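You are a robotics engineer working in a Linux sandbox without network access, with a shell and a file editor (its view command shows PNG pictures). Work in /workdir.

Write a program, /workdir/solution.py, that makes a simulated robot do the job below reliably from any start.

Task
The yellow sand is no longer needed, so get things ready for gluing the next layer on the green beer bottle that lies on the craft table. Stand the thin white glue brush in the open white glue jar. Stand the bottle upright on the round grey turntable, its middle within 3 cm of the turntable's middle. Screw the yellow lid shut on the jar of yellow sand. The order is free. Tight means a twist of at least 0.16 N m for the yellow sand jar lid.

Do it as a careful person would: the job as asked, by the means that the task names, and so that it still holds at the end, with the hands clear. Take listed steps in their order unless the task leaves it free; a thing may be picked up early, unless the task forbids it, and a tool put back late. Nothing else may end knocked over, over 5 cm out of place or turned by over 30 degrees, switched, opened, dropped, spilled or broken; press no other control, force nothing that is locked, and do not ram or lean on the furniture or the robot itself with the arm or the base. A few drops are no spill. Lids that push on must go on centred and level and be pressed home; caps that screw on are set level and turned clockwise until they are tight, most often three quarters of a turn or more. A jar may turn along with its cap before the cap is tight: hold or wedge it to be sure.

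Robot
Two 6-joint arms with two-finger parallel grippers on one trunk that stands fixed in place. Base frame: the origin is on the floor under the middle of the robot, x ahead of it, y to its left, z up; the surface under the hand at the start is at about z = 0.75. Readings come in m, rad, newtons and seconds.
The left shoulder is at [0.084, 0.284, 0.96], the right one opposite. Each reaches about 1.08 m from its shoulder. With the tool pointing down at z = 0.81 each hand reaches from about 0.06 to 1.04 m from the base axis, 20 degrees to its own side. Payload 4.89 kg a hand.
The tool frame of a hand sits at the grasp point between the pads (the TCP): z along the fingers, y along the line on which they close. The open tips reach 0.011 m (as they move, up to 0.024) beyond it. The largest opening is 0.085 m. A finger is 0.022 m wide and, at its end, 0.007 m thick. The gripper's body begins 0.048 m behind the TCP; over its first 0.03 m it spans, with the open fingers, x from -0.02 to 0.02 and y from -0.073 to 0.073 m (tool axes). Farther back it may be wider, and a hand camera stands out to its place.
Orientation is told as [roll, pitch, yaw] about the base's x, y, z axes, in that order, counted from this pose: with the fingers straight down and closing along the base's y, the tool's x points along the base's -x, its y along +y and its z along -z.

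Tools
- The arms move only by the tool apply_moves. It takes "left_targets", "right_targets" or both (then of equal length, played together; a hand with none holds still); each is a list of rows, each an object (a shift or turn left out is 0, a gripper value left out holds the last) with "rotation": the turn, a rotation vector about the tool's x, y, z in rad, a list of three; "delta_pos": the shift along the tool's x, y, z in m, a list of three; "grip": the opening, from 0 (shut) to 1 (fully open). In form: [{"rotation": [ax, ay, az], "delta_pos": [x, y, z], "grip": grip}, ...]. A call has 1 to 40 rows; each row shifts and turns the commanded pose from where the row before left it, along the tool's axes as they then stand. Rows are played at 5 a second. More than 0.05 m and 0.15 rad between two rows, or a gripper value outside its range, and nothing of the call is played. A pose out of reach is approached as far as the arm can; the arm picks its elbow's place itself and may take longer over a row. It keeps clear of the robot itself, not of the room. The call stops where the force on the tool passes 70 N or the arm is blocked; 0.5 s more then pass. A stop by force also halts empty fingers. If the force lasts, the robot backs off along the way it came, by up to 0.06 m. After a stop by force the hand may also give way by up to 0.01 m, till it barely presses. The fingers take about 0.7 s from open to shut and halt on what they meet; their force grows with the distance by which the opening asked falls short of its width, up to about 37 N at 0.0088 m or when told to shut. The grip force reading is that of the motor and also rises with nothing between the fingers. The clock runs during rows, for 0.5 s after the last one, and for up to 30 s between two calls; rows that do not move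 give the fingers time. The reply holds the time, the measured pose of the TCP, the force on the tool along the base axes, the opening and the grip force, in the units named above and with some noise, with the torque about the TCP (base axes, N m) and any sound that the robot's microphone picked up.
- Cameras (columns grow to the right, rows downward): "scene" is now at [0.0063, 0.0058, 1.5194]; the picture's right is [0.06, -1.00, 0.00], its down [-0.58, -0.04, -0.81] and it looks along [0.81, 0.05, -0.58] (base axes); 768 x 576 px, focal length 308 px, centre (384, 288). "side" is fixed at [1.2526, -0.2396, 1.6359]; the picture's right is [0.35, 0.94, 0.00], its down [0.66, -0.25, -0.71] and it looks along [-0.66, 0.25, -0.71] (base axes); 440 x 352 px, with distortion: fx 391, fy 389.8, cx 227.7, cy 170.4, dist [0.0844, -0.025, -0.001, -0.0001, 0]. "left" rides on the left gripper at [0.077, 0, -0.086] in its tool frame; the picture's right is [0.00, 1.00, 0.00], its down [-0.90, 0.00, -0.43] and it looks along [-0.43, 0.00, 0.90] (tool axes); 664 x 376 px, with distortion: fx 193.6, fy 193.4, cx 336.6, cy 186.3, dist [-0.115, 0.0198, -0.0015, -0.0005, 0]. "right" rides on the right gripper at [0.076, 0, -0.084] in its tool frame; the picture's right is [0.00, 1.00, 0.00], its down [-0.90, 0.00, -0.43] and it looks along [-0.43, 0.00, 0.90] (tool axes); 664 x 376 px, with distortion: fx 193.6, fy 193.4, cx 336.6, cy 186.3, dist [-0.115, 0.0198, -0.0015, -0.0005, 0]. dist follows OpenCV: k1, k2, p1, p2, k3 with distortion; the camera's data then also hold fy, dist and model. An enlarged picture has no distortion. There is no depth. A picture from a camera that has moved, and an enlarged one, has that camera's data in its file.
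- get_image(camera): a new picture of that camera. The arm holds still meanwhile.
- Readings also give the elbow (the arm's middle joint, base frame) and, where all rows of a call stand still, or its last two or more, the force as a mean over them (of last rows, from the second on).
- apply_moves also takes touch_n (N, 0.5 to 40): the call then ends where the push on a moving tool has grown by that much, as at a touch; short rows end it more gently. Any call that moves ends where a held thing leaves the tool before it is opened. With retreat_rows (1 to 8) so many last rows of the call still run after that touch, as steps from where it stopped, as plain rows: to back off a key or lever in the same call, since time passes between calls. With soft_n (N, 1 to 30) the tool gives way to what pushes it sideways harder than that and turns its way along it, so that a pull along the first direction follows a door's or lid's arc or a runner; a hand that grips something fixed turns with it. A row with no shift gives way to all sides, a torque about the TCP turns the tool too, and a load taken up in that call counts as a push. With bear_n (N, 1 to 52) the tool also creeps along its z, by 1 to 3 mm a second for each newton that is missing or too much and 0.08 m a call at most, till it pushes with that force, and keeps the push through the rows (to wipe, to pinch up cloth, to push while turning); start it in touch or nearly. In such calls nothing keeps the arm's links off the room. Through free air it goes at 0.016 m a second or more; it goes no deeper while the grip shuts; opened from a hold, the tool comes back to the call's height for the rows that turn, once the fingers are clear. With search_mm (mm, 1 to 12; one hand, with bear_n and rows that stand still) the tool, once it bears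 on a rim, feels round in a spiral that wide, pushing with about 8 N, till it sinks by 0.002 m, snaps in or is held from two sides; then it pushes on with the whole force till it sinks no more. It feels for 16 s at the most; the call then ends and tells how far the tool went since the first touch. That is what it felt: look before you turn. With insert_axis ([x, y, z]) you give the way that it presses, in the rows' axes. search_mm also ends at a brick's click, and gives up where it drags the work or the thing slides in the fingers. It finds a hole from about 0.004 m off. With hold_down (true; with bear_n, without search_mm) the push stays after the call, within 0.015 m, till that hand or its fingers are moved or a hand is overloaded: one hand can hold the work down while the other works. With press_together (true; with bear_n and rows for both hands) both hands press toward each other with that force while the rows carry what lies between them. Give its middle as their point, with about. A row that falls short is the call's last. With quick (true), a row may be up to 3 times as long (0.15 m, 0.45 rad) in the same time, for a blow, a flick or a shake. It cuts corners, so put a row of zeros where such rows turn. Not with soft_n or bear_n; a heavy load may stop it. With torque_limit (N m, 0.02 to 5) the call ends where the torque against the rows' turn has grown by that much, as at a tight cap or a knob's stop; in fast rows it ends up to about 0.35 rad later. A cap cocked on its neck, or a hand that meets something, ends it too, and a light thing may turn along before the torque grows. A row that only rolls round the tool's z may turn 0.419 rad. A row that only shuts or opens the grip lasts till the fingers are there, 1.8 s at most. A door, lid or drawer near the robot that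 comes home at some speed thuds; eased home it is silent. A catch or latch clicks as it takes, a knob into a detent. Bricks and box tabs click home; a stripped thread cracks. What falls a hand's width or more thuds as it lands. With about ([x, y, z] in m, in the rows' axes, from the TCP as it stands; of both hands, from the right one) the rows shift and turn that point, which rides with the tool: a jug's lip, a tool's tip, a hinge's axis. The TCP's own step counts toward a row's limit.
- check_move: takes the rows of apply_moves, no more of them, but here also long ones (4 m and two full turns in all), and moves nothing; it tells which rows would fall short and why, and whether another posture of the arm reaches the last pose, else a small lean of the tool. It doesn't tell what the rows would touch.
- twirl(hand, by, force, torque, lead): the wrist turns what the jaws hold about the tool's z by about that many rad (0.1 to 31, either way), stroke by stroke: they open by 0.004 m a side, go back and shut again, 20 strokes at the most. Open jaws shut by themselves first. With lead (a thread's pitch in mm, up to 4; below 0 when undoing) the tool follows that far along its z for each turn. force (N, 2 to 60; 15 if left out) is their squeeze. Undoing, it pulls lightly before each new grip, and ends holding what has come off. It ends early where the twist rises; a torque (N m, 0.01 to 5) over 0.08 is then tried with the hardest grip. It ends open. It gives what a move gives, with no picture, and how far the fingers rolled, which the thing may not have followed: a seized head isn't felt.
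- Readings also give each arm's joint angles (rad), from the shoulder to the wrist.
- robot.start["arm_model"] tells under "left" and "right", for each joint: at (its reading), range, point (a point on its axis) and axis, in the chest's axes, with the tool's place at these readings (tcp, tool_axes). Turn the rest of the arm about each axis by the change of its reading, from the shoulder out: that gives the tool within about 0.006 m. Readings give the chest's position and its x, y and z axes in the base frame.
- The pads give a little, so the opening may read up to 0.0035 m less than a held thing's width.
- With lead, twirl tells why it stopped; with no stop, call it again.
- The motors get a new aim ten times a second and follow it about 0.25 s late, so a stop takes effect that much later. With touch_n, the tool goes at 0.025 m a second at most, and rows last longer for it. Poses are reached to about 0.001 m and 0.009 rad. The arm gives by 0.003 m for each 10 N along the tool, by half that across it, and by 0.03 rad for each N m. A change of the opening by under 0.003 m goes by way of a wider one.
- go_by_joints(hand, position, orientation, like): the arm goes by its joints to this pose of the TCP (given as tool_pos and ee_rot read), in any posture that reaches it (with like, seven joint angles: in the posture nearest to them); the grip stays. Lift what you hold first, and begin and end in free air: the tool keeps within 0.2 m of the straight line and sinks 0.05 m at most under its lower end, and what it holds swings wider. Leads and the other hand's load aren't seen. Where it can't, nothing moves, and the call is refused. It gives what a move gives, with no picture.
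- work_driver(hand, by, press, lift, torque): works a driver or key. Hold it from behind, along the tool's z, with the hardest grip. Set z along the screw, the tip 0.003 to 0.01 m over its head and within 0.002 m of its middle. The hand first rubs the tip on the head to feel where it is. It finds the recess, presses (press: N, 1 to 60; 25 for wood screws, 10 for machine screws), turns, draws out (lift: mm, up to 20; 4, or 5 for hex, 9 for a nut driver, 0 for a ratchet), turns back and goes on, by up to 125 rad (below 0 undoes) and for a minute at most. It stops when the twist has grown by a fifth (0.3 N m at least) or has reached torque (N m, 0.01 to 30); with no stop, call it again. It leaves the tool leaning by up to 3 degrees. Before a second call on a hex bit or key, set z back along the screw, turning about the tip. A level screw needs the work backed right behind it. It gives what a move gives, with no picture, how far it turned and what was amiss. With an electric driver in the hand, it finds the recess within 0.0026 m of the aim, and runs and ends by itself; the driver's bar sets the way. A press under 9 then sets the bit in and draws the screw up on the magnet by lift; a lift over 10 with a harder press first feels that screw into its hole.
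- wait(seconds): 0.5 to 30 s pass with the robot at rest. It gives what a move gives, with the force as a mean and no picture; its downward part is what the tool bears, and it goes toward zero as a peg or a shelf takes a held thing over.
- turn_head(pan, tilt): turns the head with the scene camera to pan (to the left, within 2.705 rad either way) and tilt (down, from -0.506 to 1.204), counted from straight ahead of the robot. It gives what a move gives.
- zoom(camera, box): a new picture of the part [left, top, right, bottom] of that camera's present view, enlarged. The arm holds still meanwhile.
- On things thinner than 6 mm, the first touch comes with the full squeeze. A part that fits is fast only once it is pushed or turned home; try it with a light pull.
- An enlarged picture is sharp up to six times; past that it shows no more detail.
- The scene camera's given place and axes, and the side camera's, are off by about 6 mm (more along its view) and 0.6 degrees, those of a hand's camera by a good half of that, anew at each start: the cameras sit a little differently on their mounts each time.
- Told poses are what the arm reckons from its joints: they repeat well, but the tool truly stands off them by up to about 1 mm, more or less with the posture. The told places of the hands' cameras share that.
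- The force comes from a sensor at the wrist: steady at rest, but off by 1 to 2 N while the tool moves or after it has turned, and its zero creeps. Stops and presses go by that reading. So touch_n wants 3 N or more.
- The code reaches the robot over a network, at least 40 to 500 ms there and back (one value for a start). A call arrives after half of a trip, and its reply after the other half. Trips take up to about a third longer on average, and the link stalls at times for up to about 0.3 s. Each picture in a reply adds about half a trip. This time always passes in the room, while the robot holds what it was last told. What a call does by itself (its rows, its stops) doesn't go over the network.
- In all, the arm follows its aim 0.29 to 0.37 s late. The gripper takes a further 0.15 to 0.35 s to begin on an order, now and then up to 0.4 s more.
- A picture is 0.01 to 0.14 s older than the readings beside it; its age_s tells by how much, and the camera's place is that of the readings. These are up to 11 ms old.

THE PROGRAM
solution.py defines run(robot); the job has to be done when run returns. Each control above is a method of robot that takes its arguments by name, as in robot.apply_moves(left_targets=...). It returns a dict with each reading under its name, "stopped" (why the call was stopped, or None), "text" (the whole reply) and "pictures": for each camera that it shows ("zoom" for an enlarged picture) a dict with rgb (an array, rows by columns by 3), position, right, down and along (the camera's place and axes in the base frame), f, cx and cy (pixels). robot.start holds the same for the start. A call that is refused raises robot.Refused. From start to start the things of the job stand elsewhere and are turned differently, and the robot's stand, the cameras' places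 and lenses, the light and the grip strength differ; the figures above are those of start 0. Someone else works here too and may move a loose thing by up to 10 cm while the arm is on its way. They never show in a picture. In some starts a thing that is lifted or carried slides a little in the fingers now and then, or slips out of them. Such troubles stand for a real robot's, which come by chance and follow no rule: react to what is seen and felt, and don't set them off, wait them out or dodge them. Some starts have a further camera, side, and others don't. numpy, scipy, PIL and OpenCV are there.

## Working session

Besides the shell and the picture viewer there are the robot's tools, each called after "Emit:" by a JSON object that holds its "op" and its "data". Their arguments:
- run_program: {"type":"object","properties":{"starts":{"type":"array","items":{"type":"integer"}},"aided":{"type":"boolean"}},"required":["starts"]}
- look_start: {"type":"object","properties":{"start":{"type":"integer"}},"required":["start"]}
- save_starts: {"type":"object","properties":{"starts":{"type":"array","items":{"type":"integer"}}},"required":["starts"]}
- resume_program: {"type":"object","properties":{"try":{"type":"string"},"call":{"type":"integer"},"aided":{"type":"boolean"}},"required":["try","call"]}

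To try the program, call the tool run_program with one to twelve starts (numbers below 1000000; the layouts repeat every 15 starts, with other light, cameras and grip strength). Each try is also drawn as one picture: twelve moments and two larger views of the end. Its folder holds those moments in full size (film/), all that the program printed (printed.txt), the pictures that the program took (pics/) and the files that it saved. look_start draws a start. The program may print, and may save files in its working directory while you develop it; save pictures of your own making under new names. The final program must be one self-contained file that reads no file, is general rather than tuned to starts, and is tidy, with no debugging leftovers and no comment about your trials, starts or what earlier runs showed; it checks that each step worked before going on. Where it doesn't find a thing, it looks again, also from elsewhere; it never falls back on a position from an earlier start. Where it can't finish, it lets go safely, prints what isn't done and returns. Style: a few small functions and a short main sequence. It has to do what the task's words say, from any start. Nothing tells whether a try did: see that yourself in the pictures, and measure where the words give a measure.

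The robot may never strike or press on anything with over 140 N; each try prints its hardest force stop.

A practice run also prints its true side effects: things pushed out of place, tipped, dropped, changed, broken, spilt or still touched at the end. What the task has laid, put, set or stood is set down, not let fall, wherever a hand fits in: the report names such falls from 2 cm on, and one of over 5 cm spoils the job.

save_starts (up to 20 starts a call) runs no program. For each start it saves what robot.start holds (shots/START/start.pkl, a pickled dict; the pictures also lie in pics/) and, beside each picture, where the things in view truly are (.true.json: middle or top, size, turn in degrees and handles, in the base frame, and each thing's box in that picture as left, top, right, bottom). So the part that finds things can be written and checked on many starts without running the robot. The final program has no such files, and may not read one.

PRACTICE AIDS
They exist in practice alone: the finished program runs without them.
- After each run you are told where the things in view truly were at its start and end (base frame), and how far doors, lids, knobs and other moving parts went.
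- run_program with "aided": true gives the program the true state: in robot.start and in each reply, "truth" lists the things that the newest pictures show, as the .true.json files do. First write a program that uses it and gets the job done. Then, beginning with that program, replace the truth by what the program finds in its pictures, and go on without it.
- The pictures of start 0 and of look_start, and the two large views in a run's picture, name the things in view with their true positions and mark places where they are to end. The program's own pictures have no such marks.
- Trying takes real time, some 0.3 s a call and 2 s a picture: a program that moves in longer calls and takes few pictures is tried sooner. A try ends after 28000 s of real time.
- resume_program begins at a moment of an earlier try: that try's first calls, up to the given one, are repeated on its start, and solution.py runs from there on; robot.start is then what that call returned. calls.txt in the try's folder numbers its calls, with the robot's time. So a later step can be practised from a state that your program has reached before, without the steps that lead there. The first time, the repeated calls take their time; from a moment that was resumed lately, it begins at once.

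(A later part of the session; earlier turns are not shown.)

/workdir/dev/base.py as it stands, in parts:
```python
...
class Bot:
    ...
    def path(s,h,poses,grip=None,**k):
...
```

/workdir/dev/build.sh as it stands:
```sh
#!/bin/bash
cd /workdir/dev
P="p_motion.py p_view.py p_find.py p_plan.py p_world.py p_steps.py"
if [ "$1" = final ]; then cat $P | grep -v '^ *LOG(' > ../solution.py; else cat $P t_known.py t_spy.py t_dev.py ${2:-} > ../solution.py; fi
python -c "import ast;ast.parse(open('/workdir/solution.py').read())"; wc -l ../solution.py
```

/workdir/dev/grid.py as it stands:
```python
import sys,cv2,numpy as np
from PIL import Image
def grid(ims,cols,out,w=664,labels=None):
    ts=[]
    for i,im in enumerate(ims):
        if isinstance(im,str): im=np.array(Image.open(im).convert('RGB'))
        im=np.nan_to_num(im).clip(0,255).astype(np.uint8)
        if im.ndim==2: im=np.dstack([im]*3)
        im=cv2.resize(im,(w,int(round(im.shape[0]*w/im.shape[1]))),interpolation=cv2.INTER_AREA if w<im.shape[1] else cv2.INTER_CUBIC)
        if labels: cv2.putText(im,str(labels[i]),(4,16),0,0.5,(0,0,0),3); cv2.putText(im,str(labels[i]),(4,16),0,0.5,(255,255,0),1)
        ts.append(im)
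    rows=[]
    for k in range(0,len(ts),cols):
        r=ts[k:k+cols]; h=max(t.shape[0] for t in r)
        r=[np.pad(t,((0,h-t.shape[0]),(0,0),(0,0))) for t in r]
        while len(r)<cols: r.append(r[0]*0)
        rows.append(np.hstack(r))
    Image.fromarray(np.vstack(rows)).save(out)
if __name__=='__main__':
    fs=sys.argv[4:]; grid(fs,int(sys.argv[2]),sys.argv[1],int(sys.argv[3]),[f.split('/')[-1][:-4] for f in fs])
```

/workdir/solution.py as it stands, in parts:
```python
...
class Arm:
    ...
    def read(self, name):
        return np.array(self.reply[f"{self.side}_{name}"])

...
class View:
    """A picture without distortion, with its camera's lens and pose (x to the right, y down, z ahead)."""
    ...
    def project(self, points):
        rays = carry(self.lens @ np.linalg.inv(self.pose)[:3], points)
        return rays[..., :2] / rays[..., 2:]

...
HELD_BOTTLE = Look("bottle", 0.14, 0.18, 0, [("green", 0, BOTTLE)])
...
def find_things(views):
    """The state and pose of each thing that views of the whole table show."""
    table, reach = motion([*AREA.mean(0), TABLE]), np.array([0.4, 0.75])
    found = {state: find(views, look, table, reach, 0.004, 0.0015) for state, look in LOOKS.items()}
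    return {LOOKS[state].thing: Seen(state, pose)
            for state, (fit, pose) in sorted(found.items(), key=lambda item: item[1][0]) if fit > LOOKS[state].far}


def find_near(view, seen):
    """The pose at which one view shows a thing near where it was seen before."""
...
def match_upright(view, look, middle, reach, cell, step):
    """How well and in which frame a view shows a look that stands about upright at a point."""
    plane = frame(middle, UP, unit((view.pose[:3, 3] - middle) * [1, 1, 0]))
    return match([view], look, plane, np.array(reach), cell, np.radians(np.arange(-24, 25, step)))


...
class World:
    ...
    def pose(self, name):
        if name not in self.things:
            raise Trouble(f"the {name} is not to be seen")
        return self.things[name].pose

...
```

```bash
cd /workdir && ls runs/043_start116 && sed -n 200,235p runs/043_start116/calls.txt | cut -c1-220; cat runs/043_start116/printed.txt | head; ls runs/043_start116/pics | tail -70 | tr '\n' ' '
```

```text
calls.txt
film
film.png
pics
printed.txt
solution.py
200 464.3 s get_image
201 466.1 s apply_moves
202 466.4 s get_image
203 469.1 s apply_moves
204 469.4 s get_image
205 471.2 s apply_moves
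206 471.6 s get_image
207 473.4 s apply_moves
208 473.7 s get_image
209 475.5 s apply_moves
210 476.5 s get_image
211 478.3 s apply_moves
212 478.7 s get_image
213 482.1 s apply_moves
214 483.4 s apply_moves
215 486.6 s apply_moves
216 487.0 s get_image
217 489.6 s apply_moves
218 490.0 s get_image
219 491.8 s apply_moves
220 492.2 s get_image
221 494.0 s apply_moves
222 494.4 s get_image
223 496.3 s apply_moves
224 496.6 s get_image
225 498.4 s apply_moves
226 498.8 s get_image
227 500.5 s apply_moves
228 500.9 s get_image
229 503.7 s apply_moves
230 504.2 s get_image
231 506.2 s apply_moves
232 506.6 s get_image
233 509.4 s apply_moves
234 509.9 s get_image
235 511.8 s apply_moves
The job is done.
265_right.json 265_right.png 267_right.json 267_right.png 270_right.json 270_right.png 272_right.json 272_right.png 274_right.json 274_right.png 276_right.json 276_right.png 278_right.json 278_right.png 281_scene.json 281_scene.png 284_left.json 284_left.png 292_left.json 292_left.png 302_left.json 302_left.png 304_left.json 304_left.png 306_left.json 306_left.png 308_left.json 308_left.png 310_left.json 310_left.png 313_left.json 313_left.png 315_left.json 315_left.png 317_left.json 317_left.png 319_left.json 319_left.png 321_left.json 321_left.png 323_left.json 323_left.png 325_left.json 325_left.png 329_right.json 329_right.png 331_right.json 331_right.png 333_right.json 333_right.png 335_right.json 335_right.png 337_right.json 337_right.png 340_right.json 340_right.png 342_right.json 342_right.png 344_right.json 344_right.png 346_right.json 346_right.png 348_right.json 348_right.png 350_right.json 350_right.png 352_right.json 352_right.png 355_scene.json 355_scene.png 
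```

View /workdir/runs/043_start116/pics/218_scene.png

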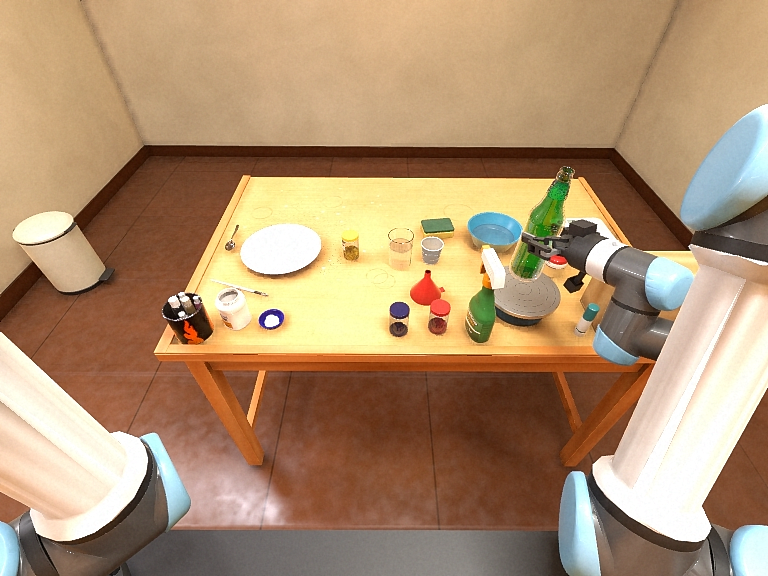

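View /workdir/runs/043_start116/film.png

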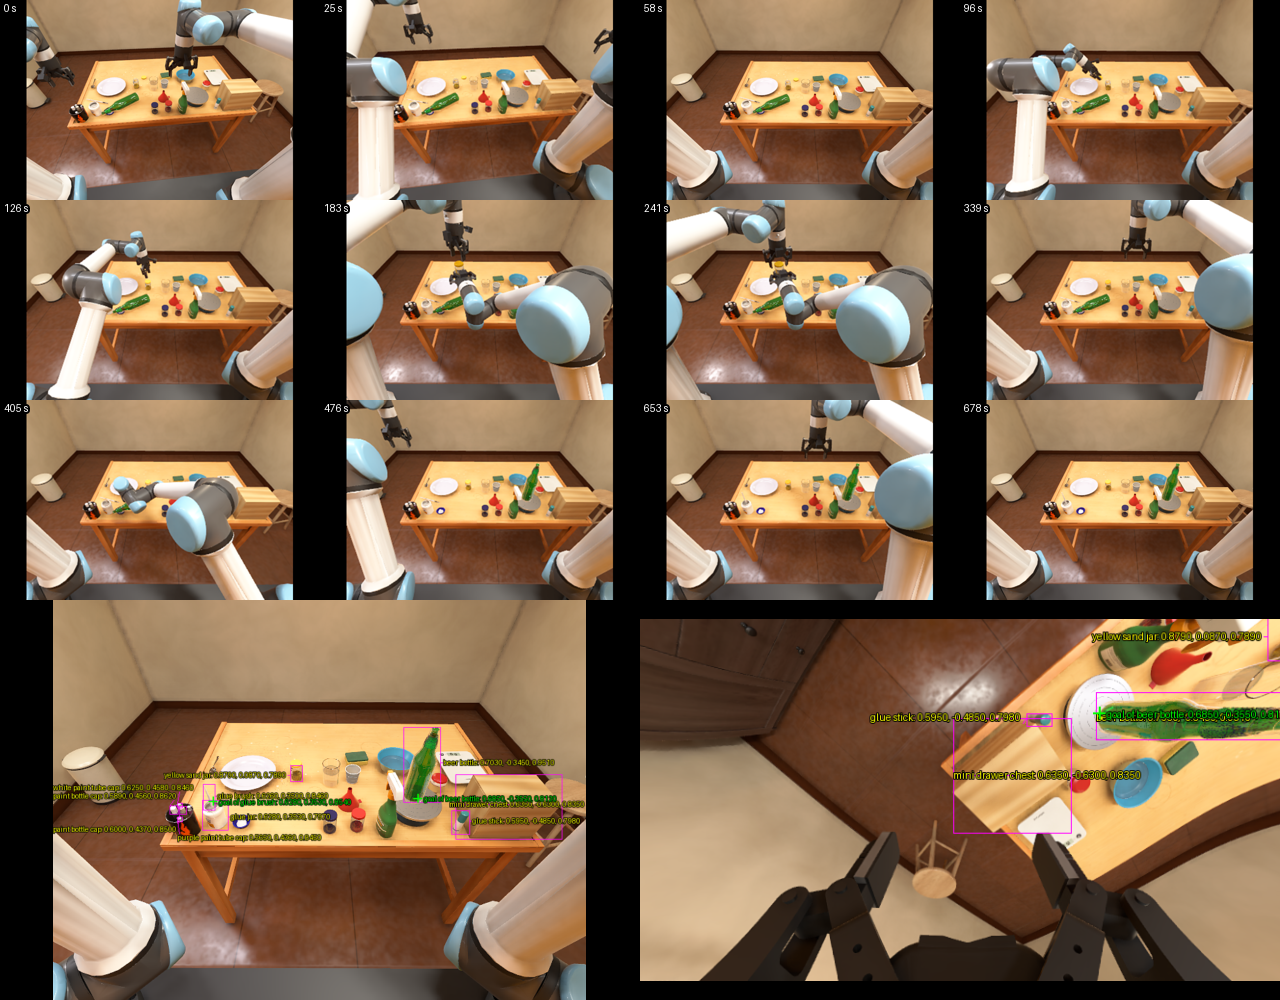

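```bash
cd /workdir && ls runs/043_start116/pics | grep png | tr '\n' ' '; cat dev/s_common.py; cat dev/s47.py | head -60
```

```text
000_left.png 000_right.png 000_scene.png 000_side.png 006_left.png 008_left.png 011_left.png 013_left.png 015_left.png 018_left.png 020_left.png 022_left.png 025_left.png 027_left.png 029_left.png 031_left.png 036_right.png 038_right.png 041_right.png 043_right.png 045_right.png 047_right.png 050_right.png 052_right.png 054_right.png 056_right.png 059_right.png 061_right.png 065_scene.png 070_zoom.png 078_zoom.png 083_zoom.png 087_zoom.png 092_zoom.png 098_zoom.png 118_zoom.png 149_left.png 151_left.png 153_left.png 155_left.png 157_left.png 160_left.png 162_left.png 164_left.png 166_left.png 168_left.png 170_left.png 172_left.png 177_right.png 179_right.png 181_right.png 183_right.png 185_right.png 188_right.png 190_right.png 192_right.png 194_right.png 196_right.png 198_right.png 200_right.png 204_scene.png 208_right.png 218_scene.png 228_left.png 230_left.png 232_left.png 234_left.png 236_left.png 238_left.png 240_left.png 242_left.png 244_left.png 246_left.png 249_left.png 251_left.png 255_right.png 257_right.png 259_right.png 261_right.png 263_right.png 265_right.png 267_right.png 270_right.png 272_right.png 274_right.png 276_right.png 278_right.png 281_scene.png 284_left.png 292_left.png 302_left.png 304_left.png 306_left.png 308_left.png 310_left.png 313_left.png 315_left.png 317_left.png 319_left.png 321_left.png 323_left.png 325_left.png 329_right.png 331_right.png 333_right.png 335_right.png 337_right.png 340_right.png 342_right.png 344_right.png 346_right.png 348_right.png 350_right.png 352_right.png 355_scene.png import pickle,sys,json,glob,time,warnings
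warnings.simplefilter('ignore')
sys.path.insert(0,'/workdir/dev')
from grid import grid
for f in ('p_motion','p_plan','p_view','p_find'): exec(open(f'/workdir/dev/{f}.py').read())
exec(open('/workdir/dev/t_known.py').read())
def load_run(run):
    pics=pickle.load(open(glob.glob(f'/workdir/runs/{run}/pics.pkl')[0],'rb')); M={'scene':np.eye(4)}
    for p in pics:
        if p['rgb'].ndim<3: p['rgb']=cv2.imdecode(p['rgb'],1)
    for side in SIDES:
        P=[p for p in pics if p['cam']==side and p['tag']=='survey']; M[side]=mount_error([View(p) for p in P],P[-1]['tools'][side])
    for p in pics: p['view']=View(p,M[p['cam']]); p['truth'].setdefault('yellow sand jar lid',{'centre':[*(offset(pics)+[.955,.075]),.7555],'yaw':90,'tilt':0})
    return pics
def views(pics,tag,cams=('left','right')): return [p['view'] for p in pics if p['tag']==tag and p['cam'] in cams]
def offset(pics):
    return np.round((np.array([p for p in pics if p['tag']=='survey'][-1]['truth']['banding wheel']['top'][:2])-[.635,-.305])/.05)*.05
col=lambda H,k=4: cv2.applyColorMap((ramp(H,0.75,1.05)*255).astype(np.uint8),cv2.COLORMAP_TURBO)[::-1,::-1,::-1].repeat(k,0).repeat(k,1)

ALLRUNS=['017_start24']+[f'018_start{s}' for s in (30,31,33,34,35,36,40,42)]+['021_start1']+[f'022_start{s}' for s in (45,49,54,57)]
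def err(name,P,truth):
    Q=true_pose(name,truth[NAMES[name]]); L=SHAPES[name][-1][1]
    d=(carry(P,np.array([L/2*UP]))-carry(Q,np.array([L/2*UP])))[0]
    if abs(Q[2,2])<0.5: return f"al{d@Q[:3,2]*1000:+.1f} lat{d@Q[:3,1]*1000:+.1f} h{np.degrees(np.arctan2(P[:3,2]@Q[:3,1],P[:3,2]@Q[:3,2])):+.1f}"
    return f"{d[0]*1000:+.1f},{d[1]*1000:+.1f}"
def load_pic(path,mount=np.eye(4)):
    p=json.load(open(path+'.json')); p['rgb']=cv2.imread(path+'.png')[...,::-1].copy()
    for k in ('position','right','down','along'): p[k]=np.array(p[k])
    return View(p,mount)
import resource,sys,json,glob,time,tracemalloc
exec(open(sys.argv[1] if len(sys.argv)>1 else '/workdir/solution.py').read()); rss('import')
def pic(path):
    p=json.load(open(path[:-4]+'.json')); p['rgb']=cv2.imread(path)[...,::-1].copy()
    for k in ('position','right','down','along'): p[k]=np.array(p[k])
    return p
R='/workdir/runs/043_start114/pics/'
F=sorted(glob.glob(R+'*_left.png'))[1:13],sorted(glob.glob(R+'*_right.png'))[1:13]
for k in range(2):
    rounds=[[View(pic(f)) for f in fs] for fs in F]; rss('views')
    V=sum(rounds,[]); th=find_things(V); rss('find')
    H=height_map([pair for views in rounds for pair in zip(views, views[1:] + views[:1])]); rss('heights')
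    free=free_space(H); rss('free')
print({k:v.pose[:3,3].round(4).tolist() for k,v in th.items()},H.sum())
v=View(pic(sorted(glob.glob(R+'*_right.png'))[-1])); P=find_near(v,th['bottle']); rss('near'); P=measure(v,'bottle',(P,th['bottle'].pose),ROLLING); rss('measure'); print(P[:3,3])
room=Room(free*0+1); plan_transfer(room,room,'bottle',P,motion([0.635,-0.405,0.812])); rss('plan')
```

```bash
cd /workdir && cat > dev/s48.py <<'EOF'
import sys,json,glob
exec(open('/workdir/solution.py').read())
def pic(path):
    p=json.load(open(path[:-4]+'.json')); p['rgb']=cv2.imread(path)[...,::-1].copy()
    for k in ('position','right','down','along'): p[k]=np.array(p[k])
    return p
R='/workdir/runs/043_start116/pics/'
def rng(a,b): return [f for f in sorted(glob.glob(R+'*.png')) if a<=int(f.split('/')[-1][:3])<=b]
for a,b in ((149,200),(228,278),(302,352)):
    V=[View(pic(f)) for f in rng(a,b)]
    th=find_things(V)
    print({k:(v.state,v.pose[:3,3].round(4).tolist()) for k,v in th.items() if k in('bottle','turntable')})
    if a==149: t0=th
h0,h1,h2=(View(pic(R+n+'_scene.png')) for n in ('204','218','281'))
for h in (h0,h1,h2):
    try: print('turntable in head',find_near(h,t0['turntable'])[:3,3].round(4))
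    except Trouble as e: print(e)
fit,found=match_upright(h1,HELD_BOTTLE,np.array([0.685,-0.355,0.98]),(0.06,0.04),0.002,1)
print(fit,found.round(3))
im=h1.rgb.copy()
for z in np.arange(0.812,1.15,0.01):
    for xy,c in (((0.685,-0.355),(255,0,0)),((0.703,-0.345),(0,0,255))):
        u,v=h1.project(np.array([[*xy,z]]))[0]
        im[int(round(v)),int(round(u))]=c
cv2.imwrite('out/s48.png',cv2.resize(im[150:350,450:650],None,fx=5,fy=5,interpolation=cv2.INTER_CUBIC)[...,::-1])
EOF
python dev/s48.py; sed -n 165,192p runs/043_start116/calls.txt
```

```text
{'bottle': ('lying bottle', [0.7399, 0.0708, 0.788]), 'turntable': ('turntable', [0.684, -0.3535, 0.75])}
{'bottle': ('standing bottle', [0.704, -0.3455, 0.812]), 'turntable': ('turntable', [0.684, -0.3535, 0.75])}
{'bottle': ('standing bottle', [0.704, -0.344, 0.812]), 'turntable': ('turntable', [0.684, -0.3535, 0.75])}
turntable in head [ 0.6708 -0.3408  0.75  ]
turntable in head [ 0.6712 -0.3408  0.75  ]
turntable in head [ 0.6708 -0.3408  0.75  ]
0.28353575 [[-0.008  0.459 -0.888  0.689]
 [-0.016  0.888  0.459 -0.348]
 [ 1.     0.017  0.     0.992]
 [ 0.     0.     0.     1.   ]]
165 353.4 s get_image
166 355.1 s apply_moves
167 355.5 s get_image
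168 359.8 s apply_moves
169 361.7 s turn_head
170 362.1 s get_image
171 384.0 s apply_moves
172 393.8 s apply_moves
173 394.1 s get_image
174 404.7 s apply_moves
175 408.5 s apply_moves
176 410.4 s apply_moves
177 412.3 s apply_moves
178 421.6 s apply_moves
179 426.6 s apply_moves
180 428.7 s turn_head
181 429.1 s get_image
182 433.4 s apply_moves
183 436.0 s apply_moves
184 438.1 s apply_moves
185 439.7 s apply_moves
186 441.5 s apply_moves
187 448.1 s apply_moves
188 449.3 s apply_moves
189 451.7 s apply_moves
190 452.5 s get_image
191 454.3 s apply_moves
192 454.6 s get_image
```

View /workdir/out/s48.png

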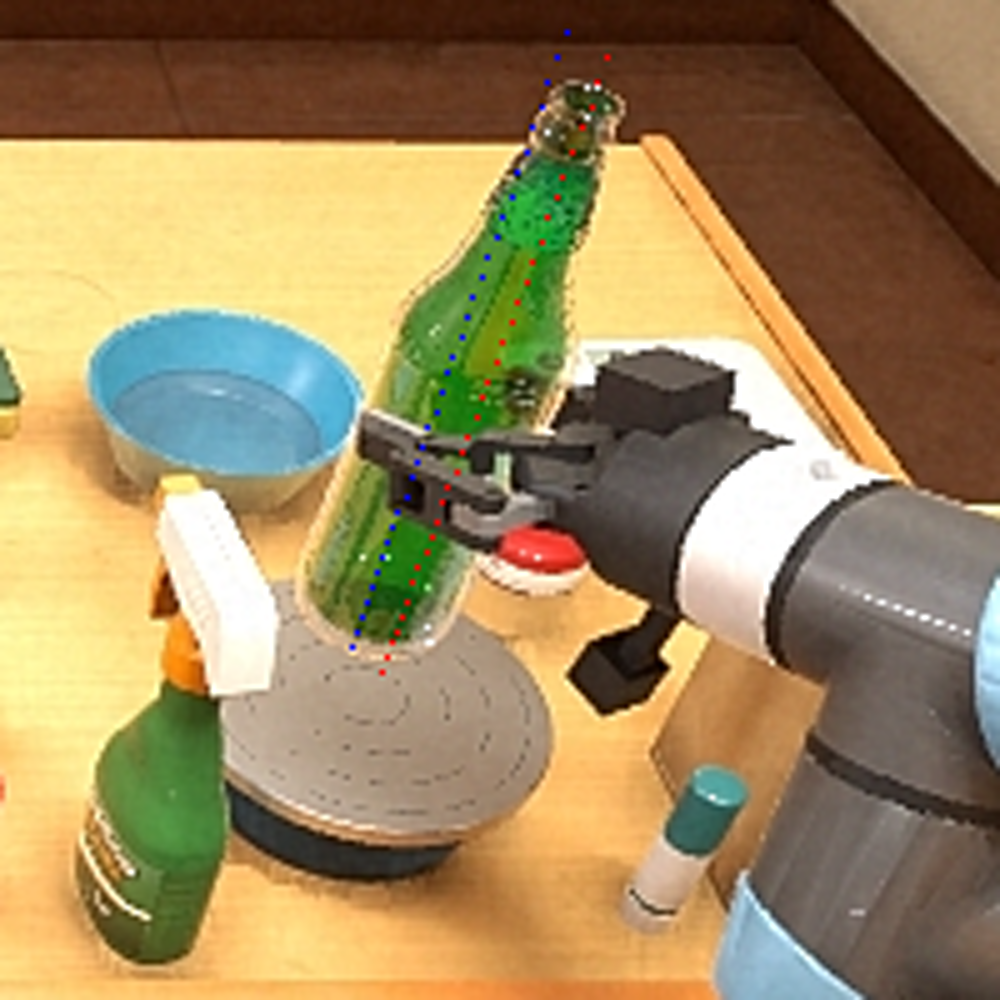

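```bash
cd /workdir && cp solution.py out/final_v3.py && cat > solution.py <<'EOF'
def run(robot):
    print({k: v for k, v in robot.start.items() if k.startswith("right_") and "joint" not in k})
    r = robot.get_image(camera="scene")
    for t in (r["truth"].items() if isinstance(r["truth"], dict) else enumerate(r["truth"])):
        if "beer" in str(t) or "wheel" in str(t):
            print(t)
EOF
```

```text
(no output)
```

Emit:
{"op": "resume_program", "data": {"try": "043_start116", "call": 181, "aided": true}}

```text
start 116: the program ran to its end; ended at 429 s after 1 calls; force stops 0; side effects: bottle is still touched; picture: runs/044_start116/film.png
truly, at the start (base frame, m): glue brush middle [0.743, 0.381, 0.754], turned -110.0 degrees; glue jar middle [0.628, 0.353, 0.797], turned 90.0 degrees; beer bottle middle [0.664, 0.19, 0.787], turned -148.0 degrees; banding wheel top [0.685, -0.355, 0.812], turned 90.0 degrees; yellow sand jar middle [0.878, 0.088, 0.789], turned 167.0 degrees; paint bottle cap middle [0.589, 0.456, 0.862], turned 110.0 degrees; paint bottle cap middle [0.6, 0.437, 0.85], turned 60.0 degrees; purple paint tube cap middle [0.565, 0.436, 0.845], turned -67.0 degrees; pink paint tube cap middle [0.615, 0.422, 0.845], turned 37.0 degrees; white paint tube cap middle [0.625, 0.458, 0.846], turned 108.0 degrees; small spray bottle trigger middle [0.64, -0.23, 0.93], turned to -0.0 degrees (shut 0.0, open 20.0); pink paint tube middle [0.612, 0.426, 0.8], turned 37.0 degrees; paint bottle middle [0.589, 0.456, 0.81], turned 110.0 degrees; white paint tube middle [0.62, 0.457, 0.801], turned 108.0 degrees; paint bottle middle [0.6, 0.437, 0.804], turned 60.0 degrees; flame tin middle [0.595, 0.449, 0.796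], turned 90.0 degrees
truly, at the end (base frame, m): glue brush middle [0.743, 0.381, 0.754], turned -110.0 degrees; glue jar middle [0.628, 0.353, 0.797], turned 90.0 degrees; beer bottle middle [0.689, -0.351, 0.998], turned 148.0 degrees; banding wheel top [0.685, -0.355, 0.812], turned 90.0 degrees; yellow sand jar middle [0.879, 0.087, 0.789], turned 167.0 degrees; small spray bottle trigger middle [0.64, -0.23, 0.93], turned to -0.0 degrees (shut 0.0, open 20.0); banding wheel plate middle [0.685, -0.355, 0.805], turned to -0.0 degrees (shut 0.0, open 360.0); small spray bottle middle [0.61, -0.235, 0.862], turned -170.0 degrees; banding wheel middle [0.685, -0.355, 0.773], turned 90.0 degrees; glue stick middle [0.595, -0.485, 0.798], turned 90.0 degrees; spares drawer middle [0.641, -0.579, 0.867], slid to 0.0 (shut 0.0, open 0.095); dial middle [0.82, -0.485, 0.798], turned to 0.0 degrees (shut 0.0, open 355.0); red sand jar lid middle [0.608, -0.14, 0.826], turned 87.0 degrees; kitchen timer middle [0.82, -0.485, 0.767], turned 90.0 degrees; red sand jar middle [0.608, -0.14, 0.789], turned 87.0 degrees; sticks drawer middle [0.641, -0.579, 0.785], slid to 0.0 (shut 0.0, open 0.095)
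truly, parts that move: small spray bottle trigger turns from 0 (shut) to 20 (open) degrees: -0 at the start, -0 to -0 on the way, -0 at the end; banding wheel plate turns from 0 (shut) to 360 (open) degrees: -0 at the start, -0 to -0 on the way, -0 at the end; tubes drawer slides from 0 (shut) to 95 (open) mm: 0 at the start, 0 to 0 on the way, 0 at the end; spares drawer slides from 0 (shut) to 95 (open) mm: 0 at the start, 0 to 0 on the way, 0 at the end; corks drawer slides from 0 (shut) to 95 (open) mm: 0 at the start, 0 to 0 on the way, 0 at the end; sticks drawer slides from 0 (shut) to 95 (open) mm: 0 at the start, 0 to 0 on the way, 0 at the end; dial turns from 0 (shut) to 355 (open) degrees: 0 at the start, 0 to 0 on the way, 0 at the end
{'right_tool_pos': [0.6851, -0.3536, 0.9839], 'right_ee_rot': [0.009, -1.272, 0.405], 'right_force': [2.6, 0.7, -4.7], 'right_torque': [-0.14, 0.09, -0.1], 'right_width': 0.0748, 'right_grasp_force': 27.6, 'right_elbow': [0.257, -0.4939, 1.329]}
(2, {'name': 'beer bottle', 'centre': [0.689, -0.351, 0.998], 'size': [0.077, 0.077, 0.278], 'yaw': 148.0, 'tilt': 4, 'foot_top_z': [0.855, 1.14]})
(3, {'name': 'banding wheel', 'top': [0.685, -0.355, 0.812], 'size': [0.124, 0.124], 'yaw': 90.0})
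(6, {'name': 'banding wheel plate', 'centre': [0.685, -0.355, 0.805], 'handles': [[0.775, -0.355, 0.806]], 'moves': 'turns', 'axis': [0.0, 0.0, 1.0], 'pivot': [0.685, -0.355, 0.8], 'now': -0.0, 'shut_open': [0.0, 360.0]})
(8, {'name': 'banding wheel', 'centre': [0.685, -0.355, 0.773], 'size': [0.14, 0.14, 0.046], 'yaw': 90.0, 'tilt': 0, 'foot_top_z': [0.75, 0.796]})
```

Emit:
{"op": "resume_program", "data": {"try": "043_start116", "call": 184, "aided": true}}

```text
start 116: the program ran to its end; ended at 438 s after 1 calls; force stops 0; side effects: bottle is still touched; picture: runs/045_start116/film.png
truly, at the start (base frame, m): glue brush middle [0.743, 0.381, 0.754], turned -110.0 degrees; glue jar middle [0.628, 0.353, 0.797], turned 90.0 degrees; beer bottle middle [0.664, 0.19, 0.787], turned -148.0 degrees; banding wheel top [0.685, -0.355, 0.812], turned 90.0 degrees; yellow sand jar middle [0.878, 0.088, 0.789], turned 167.0 degrees; paint bottle cap middle [0.589, 0.456, 0.862], turned 110.0 degrees; paint bottle cap middle [0.6, 0.437, 0.85], turned 60.0 degrees; purple paint tube cap middle [0.565, 0.436, 0.845], turned -67.0 degrees; pink paint tube cap middle [0.615, 0.422, 0.845], turned 37.0 degrees; white paint tube cap middle [0.625, 0.458, 0.846], turned 108.0 degrees; small spray bottle trigger middle [0.64, -0.23, 0.93], turned to -0.0 degrees (shut 0.0, open 20.0); pink paint tube middle [0.612, 0.426, 0.8], turned 37.0 degrees; paint bottle middle [0.589, 0.456, 0.81], turned 110.0 degrees; white paint tube middle [0.62, 0.457, 0.801], turned 108.0 degrees; paint bottle middle [0.6, 0.437, 0.804], turned 60.0 degrees; flame tin middle [0.595, 0.449, 0.796], turned 90.0 degrees
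truly, at the end (base frame, m): glue brush middle [0.743, 0.381, 0.754], turned -110.0 degrees; glue jar middle [0.628, 0.353, 0.797], turned 90.0 degrees; beer bottle middle [0.69, -0.351, 0.953], turned 148.0 degrees; banding wheel top [0.685, -0.355, 0.812], turned 90.0 degrees; yellow sand jar middle [0.879, 0.087, 0.789], turned 167.0 degrees; small spray bottle trigger middle [0.64, -0.23, 0.93], turned to -0.0 degrees (shut 0.0, open 20.0); banding wheel plate middle [0.685, -0.355, 0.805], turned to 0.3 degrees (shut 0.0, open 360.0); small spray bottle middle [0.61, -0.235, 0.862], turned -170.0 degrees; banding wheel middle [0.685, -0.355, 0.773], turned 90.0 degrees; glue stick middle [0.595, -0.485, 0.798], turned 90.0 degrees; dial middle [0.82, -0.485, 0.798], turned to 0.0 degrees (shut 0.0, open 355.0); spares drawer middle [0.641, -0.579, 0.867], slid to 0.0 (shut 0.0, open 0.095); red sand jar lid middle [0.608, -0.14, 0.826], turned 87.0 degrees; kitchen timer middle [0.82, -0.485, 0.767], turned 90.0 degrees; red sand jar middle [0.608, -0.14, 0.789], turned 87.0 degrees; sticks drawer middle [0.641, -0.579, 0.785], slid to 0.0 (shut 0.0, open 0.095)
truly, parts that move: small spray bottle trigger turns from 0 (shut) to 20 (open) degrees: -0 at the start, -0 to -0 on the way, -0 at the end; banding wheel plate turns from 0 (shut) to 360 (open) degrees: -0 at the start, -0 to 0.3 on the way, 0.3 at the end; spares drawer slides from 0 (shut) to 95 (open) mm: 0 at the start, 0 to 0 on the way, 0 at the end; dial turns from 0 (shut) to 355 (open) degrees: 0 at the start, 0 to 0 on the way, 0 at the end; sticks drawer slides from 0 (shut) to 95 (open) mm: 0 at the start, 0 to 0 on the way, 0 at the end
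{'right_tool_pos': [0.6856, -0.3536, 0.9391], 'right_ee_rot': [0.009, -1.272, 0.403], 'right_force': [-0.4, -0.5, -3.9], 'right_torque': [-0.03, 0.04, 0.02], 'right_width': 0.0748, 'right_grasp_force': 27.6, 'right_elbow': [0.299, -0.5119, 1.299]}
(2, {'name': 'beer bottle', 'centre': [0.69, -0.351, 0.953], 'size': [0.077, 0.077, 0.278], 'yaw': 148.0, 'tilt': 4, 'foot_top_z': [0.811, 1.095]})
(3, {'name': 'banding wheel', 'top': [0.685, -0.355, 0.812], 'size': [0.124, 0.124], 'yaw': 90.0})
(6, {'name': 'banding wheel plate', 'centre': [0.685, -0.355, 0.805], 'handles': [[0.775, -0.355, 0.806]], 'moves': 'turns', 'axis': [0.0, 0.0, 1.0], 'pivot': [0.685, -0.355, 0.8], 'now': 0.3, 'shut_open': [0.0, 360.0]})
(8, {'name': 'banding wheel', 'centre': [0.685, -0.355, 0.773], 'size': [0.14, 0.14, 0.046], 'yaw': 90.0, 'tilt': 0, 'foot_top_z': [0.75, 0.796]})
```

```bash
cd /workdir && cat > solution.py <<'EOF'
def run(robot):
    for _ in range(5):
        r = robot.get_image(camera="scene")
        print(r["t"], [(t["centre"], t["tilt"], t["yaw"]) for t in r["truth"] if t["name"] == "beer bottle"], r["right_force"], r["right_width"])
    robot.wait(seconds=4)
    r = robot.get_image(camera="scene")
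    print(r["t"], [(t["centre"], t["tilt"], t["yaw"]) for t in r["truth"] if t["name"] == "beer bottle"], r["right_force"], r["right_width"])
EOF
```

```text
(no output)
```

Emit:
{"op": "resume_program", "data": {"try": "043_start116", "call": 185, "aided": true}}

```text
start 116: the program crashed; ended at 440 s after 1 calls; force stops 0; side effects: none; picture: runs/046_start116/film.png
truly, at the start (base frame, m): glue brush middle [0.743, 0.381, 0.754], turned -110.0 degrees; glue jar middle [0.628, 0.353, 0.797], turned 90.0 degrees; beer bottle middle [0.664, 0.19, 0.787], turned -148.0 degrees; banding wheel top [0.685, -0.355, 0.812], turned 90.0 degrees; yellow sand jar middle [0.878, 0.088, 0.789], turned 167.0 degrees; paint bottle cap middle [0.589, 0.456, 0.862], turned 110.0 degrees; paint bottle cap middle [0.6, 0.437, 0.85], turned 60.0 degrees; purple paint tube cap middle [0.565, 0.436, 0.845], turned -67.0 degrees; pink paint tube cap middle [0.615, 0.422, 0.845], turned 37.0 degrees; white paint tube cap middle [0.625, 0.458, 0.846], turned 108.0 degrees; small spray bottle trigger middle [0.64, -0.23, 0.93], turned to -0.0 degrees (shut 0.0, open 20.0); pink paint tube middle [0.612, 0.426, 0.8], turned 37.0 degrees; paint bottle middle [0.589, 0.456, 0.81], turned 110.0 degrees; white paint tube middle [0.62, 0.457, 0.801], turned 108.0 degrees; paint bottle middle [0.6, 0.437, 0.804], turned 60.0 degrees; flame tin middle [0.595, 0.449, 0.796], turned 90.0 degrees
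truly, at the end (base frame, m): glue brush middle [0.743, 0.381, 0.754], turned -110.0 degrees; glue jar middle [0.628, 0.353, 0.797], turned 90.0 degrees; beer bottle middle [0.703, -0.345, 0.951], turned 148.0 degrees; banding wheel top [0.685, -0.355, 0.812], turned 90.0 degrees; yellow sand jar middle [0.879, 0.087, 0.789], turned 167.0 degrees; small spray bottle trigger middle [0.64, -0.23, 0.93], turned to -0.0 degrees (shut 0.0, open 20.0); banding wheel plate middle [0.685, -0.355, 0.805], turned to 0.4 degrees (shut 0.0, open 360.0); small spray bottle middle [0.61, -0.235, 0.862], turned -170.0 degrees; banding wheel middle [0.685, -0.355, 0.773], turned 90.0 degrees; glue stick middle [0.595, -0.485, 0.798], turned 90.0 degrees; dial middle [0.82, -0.485, 0.798], turned to 0.0 degrees (shut 0.0, open 355.0); spares drawer middle [0.641, -0.579, 0.867], slid to 0.0 (shut 0.0, open 0.095); red sand jar lid middle [0.608, -0.14, 0.826], turned 87.0 degrees; kitchen timer middle [0.82, -0.485, 0.767], turned 90.0 degrees; red sand jar middle [0.608, -0.14, 0.789], turned 87.0 degrees; sticks drawer middle [0.641, -0.579, 0.785], slid to 0.0 (shut 0.0, open 0.095)
truly, parts that move: small spray bottle trigger turns from 0 (shut) to 20 (open) degrees: -0 at the start, -0 to -0 on the way, -0 at the end; banding wheel plate turns from 0 (shut) to 360 (open) degrees: -0 at the start, -0 to 0.4 on the way, 0.4 at the end; spares drawer slides from 0 (shut) to 95 (open) mm: 0 at the start, 0 to 0 on the way, 0 at the end; dial turns from 0 (shut) to 355 (open) degrees: 0 at the start, 0 to 0 on the way, 0 at the end; sticks drawer slides from 0 (shut) to 95 (open) mm: 0 at the start, 0 to 0 on the way, 0 at the end
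Traceback (most recent call last):
  File "solution.py", line 4, in run
    print(r["t"], [(t["centre"], t["tilt"], t["yaw"]) for t in r["truth"] if t["name"] == "beer bottle"], r["right_force"], r["right_width"])
          ~^^^^^
KeyError: 't'
```

```bash
cd /workdir && dev/build.sh final && cmp solution.py out/final_v3.py && echo same && wc -l solution.py && free -m
```

```text
1055 ../solution.py
same
1055 solution.py
               total        used        free      shared  buff/cache   available
Mem:            3984         324        3719          13         130        3660
Swap:              0           0           0
```

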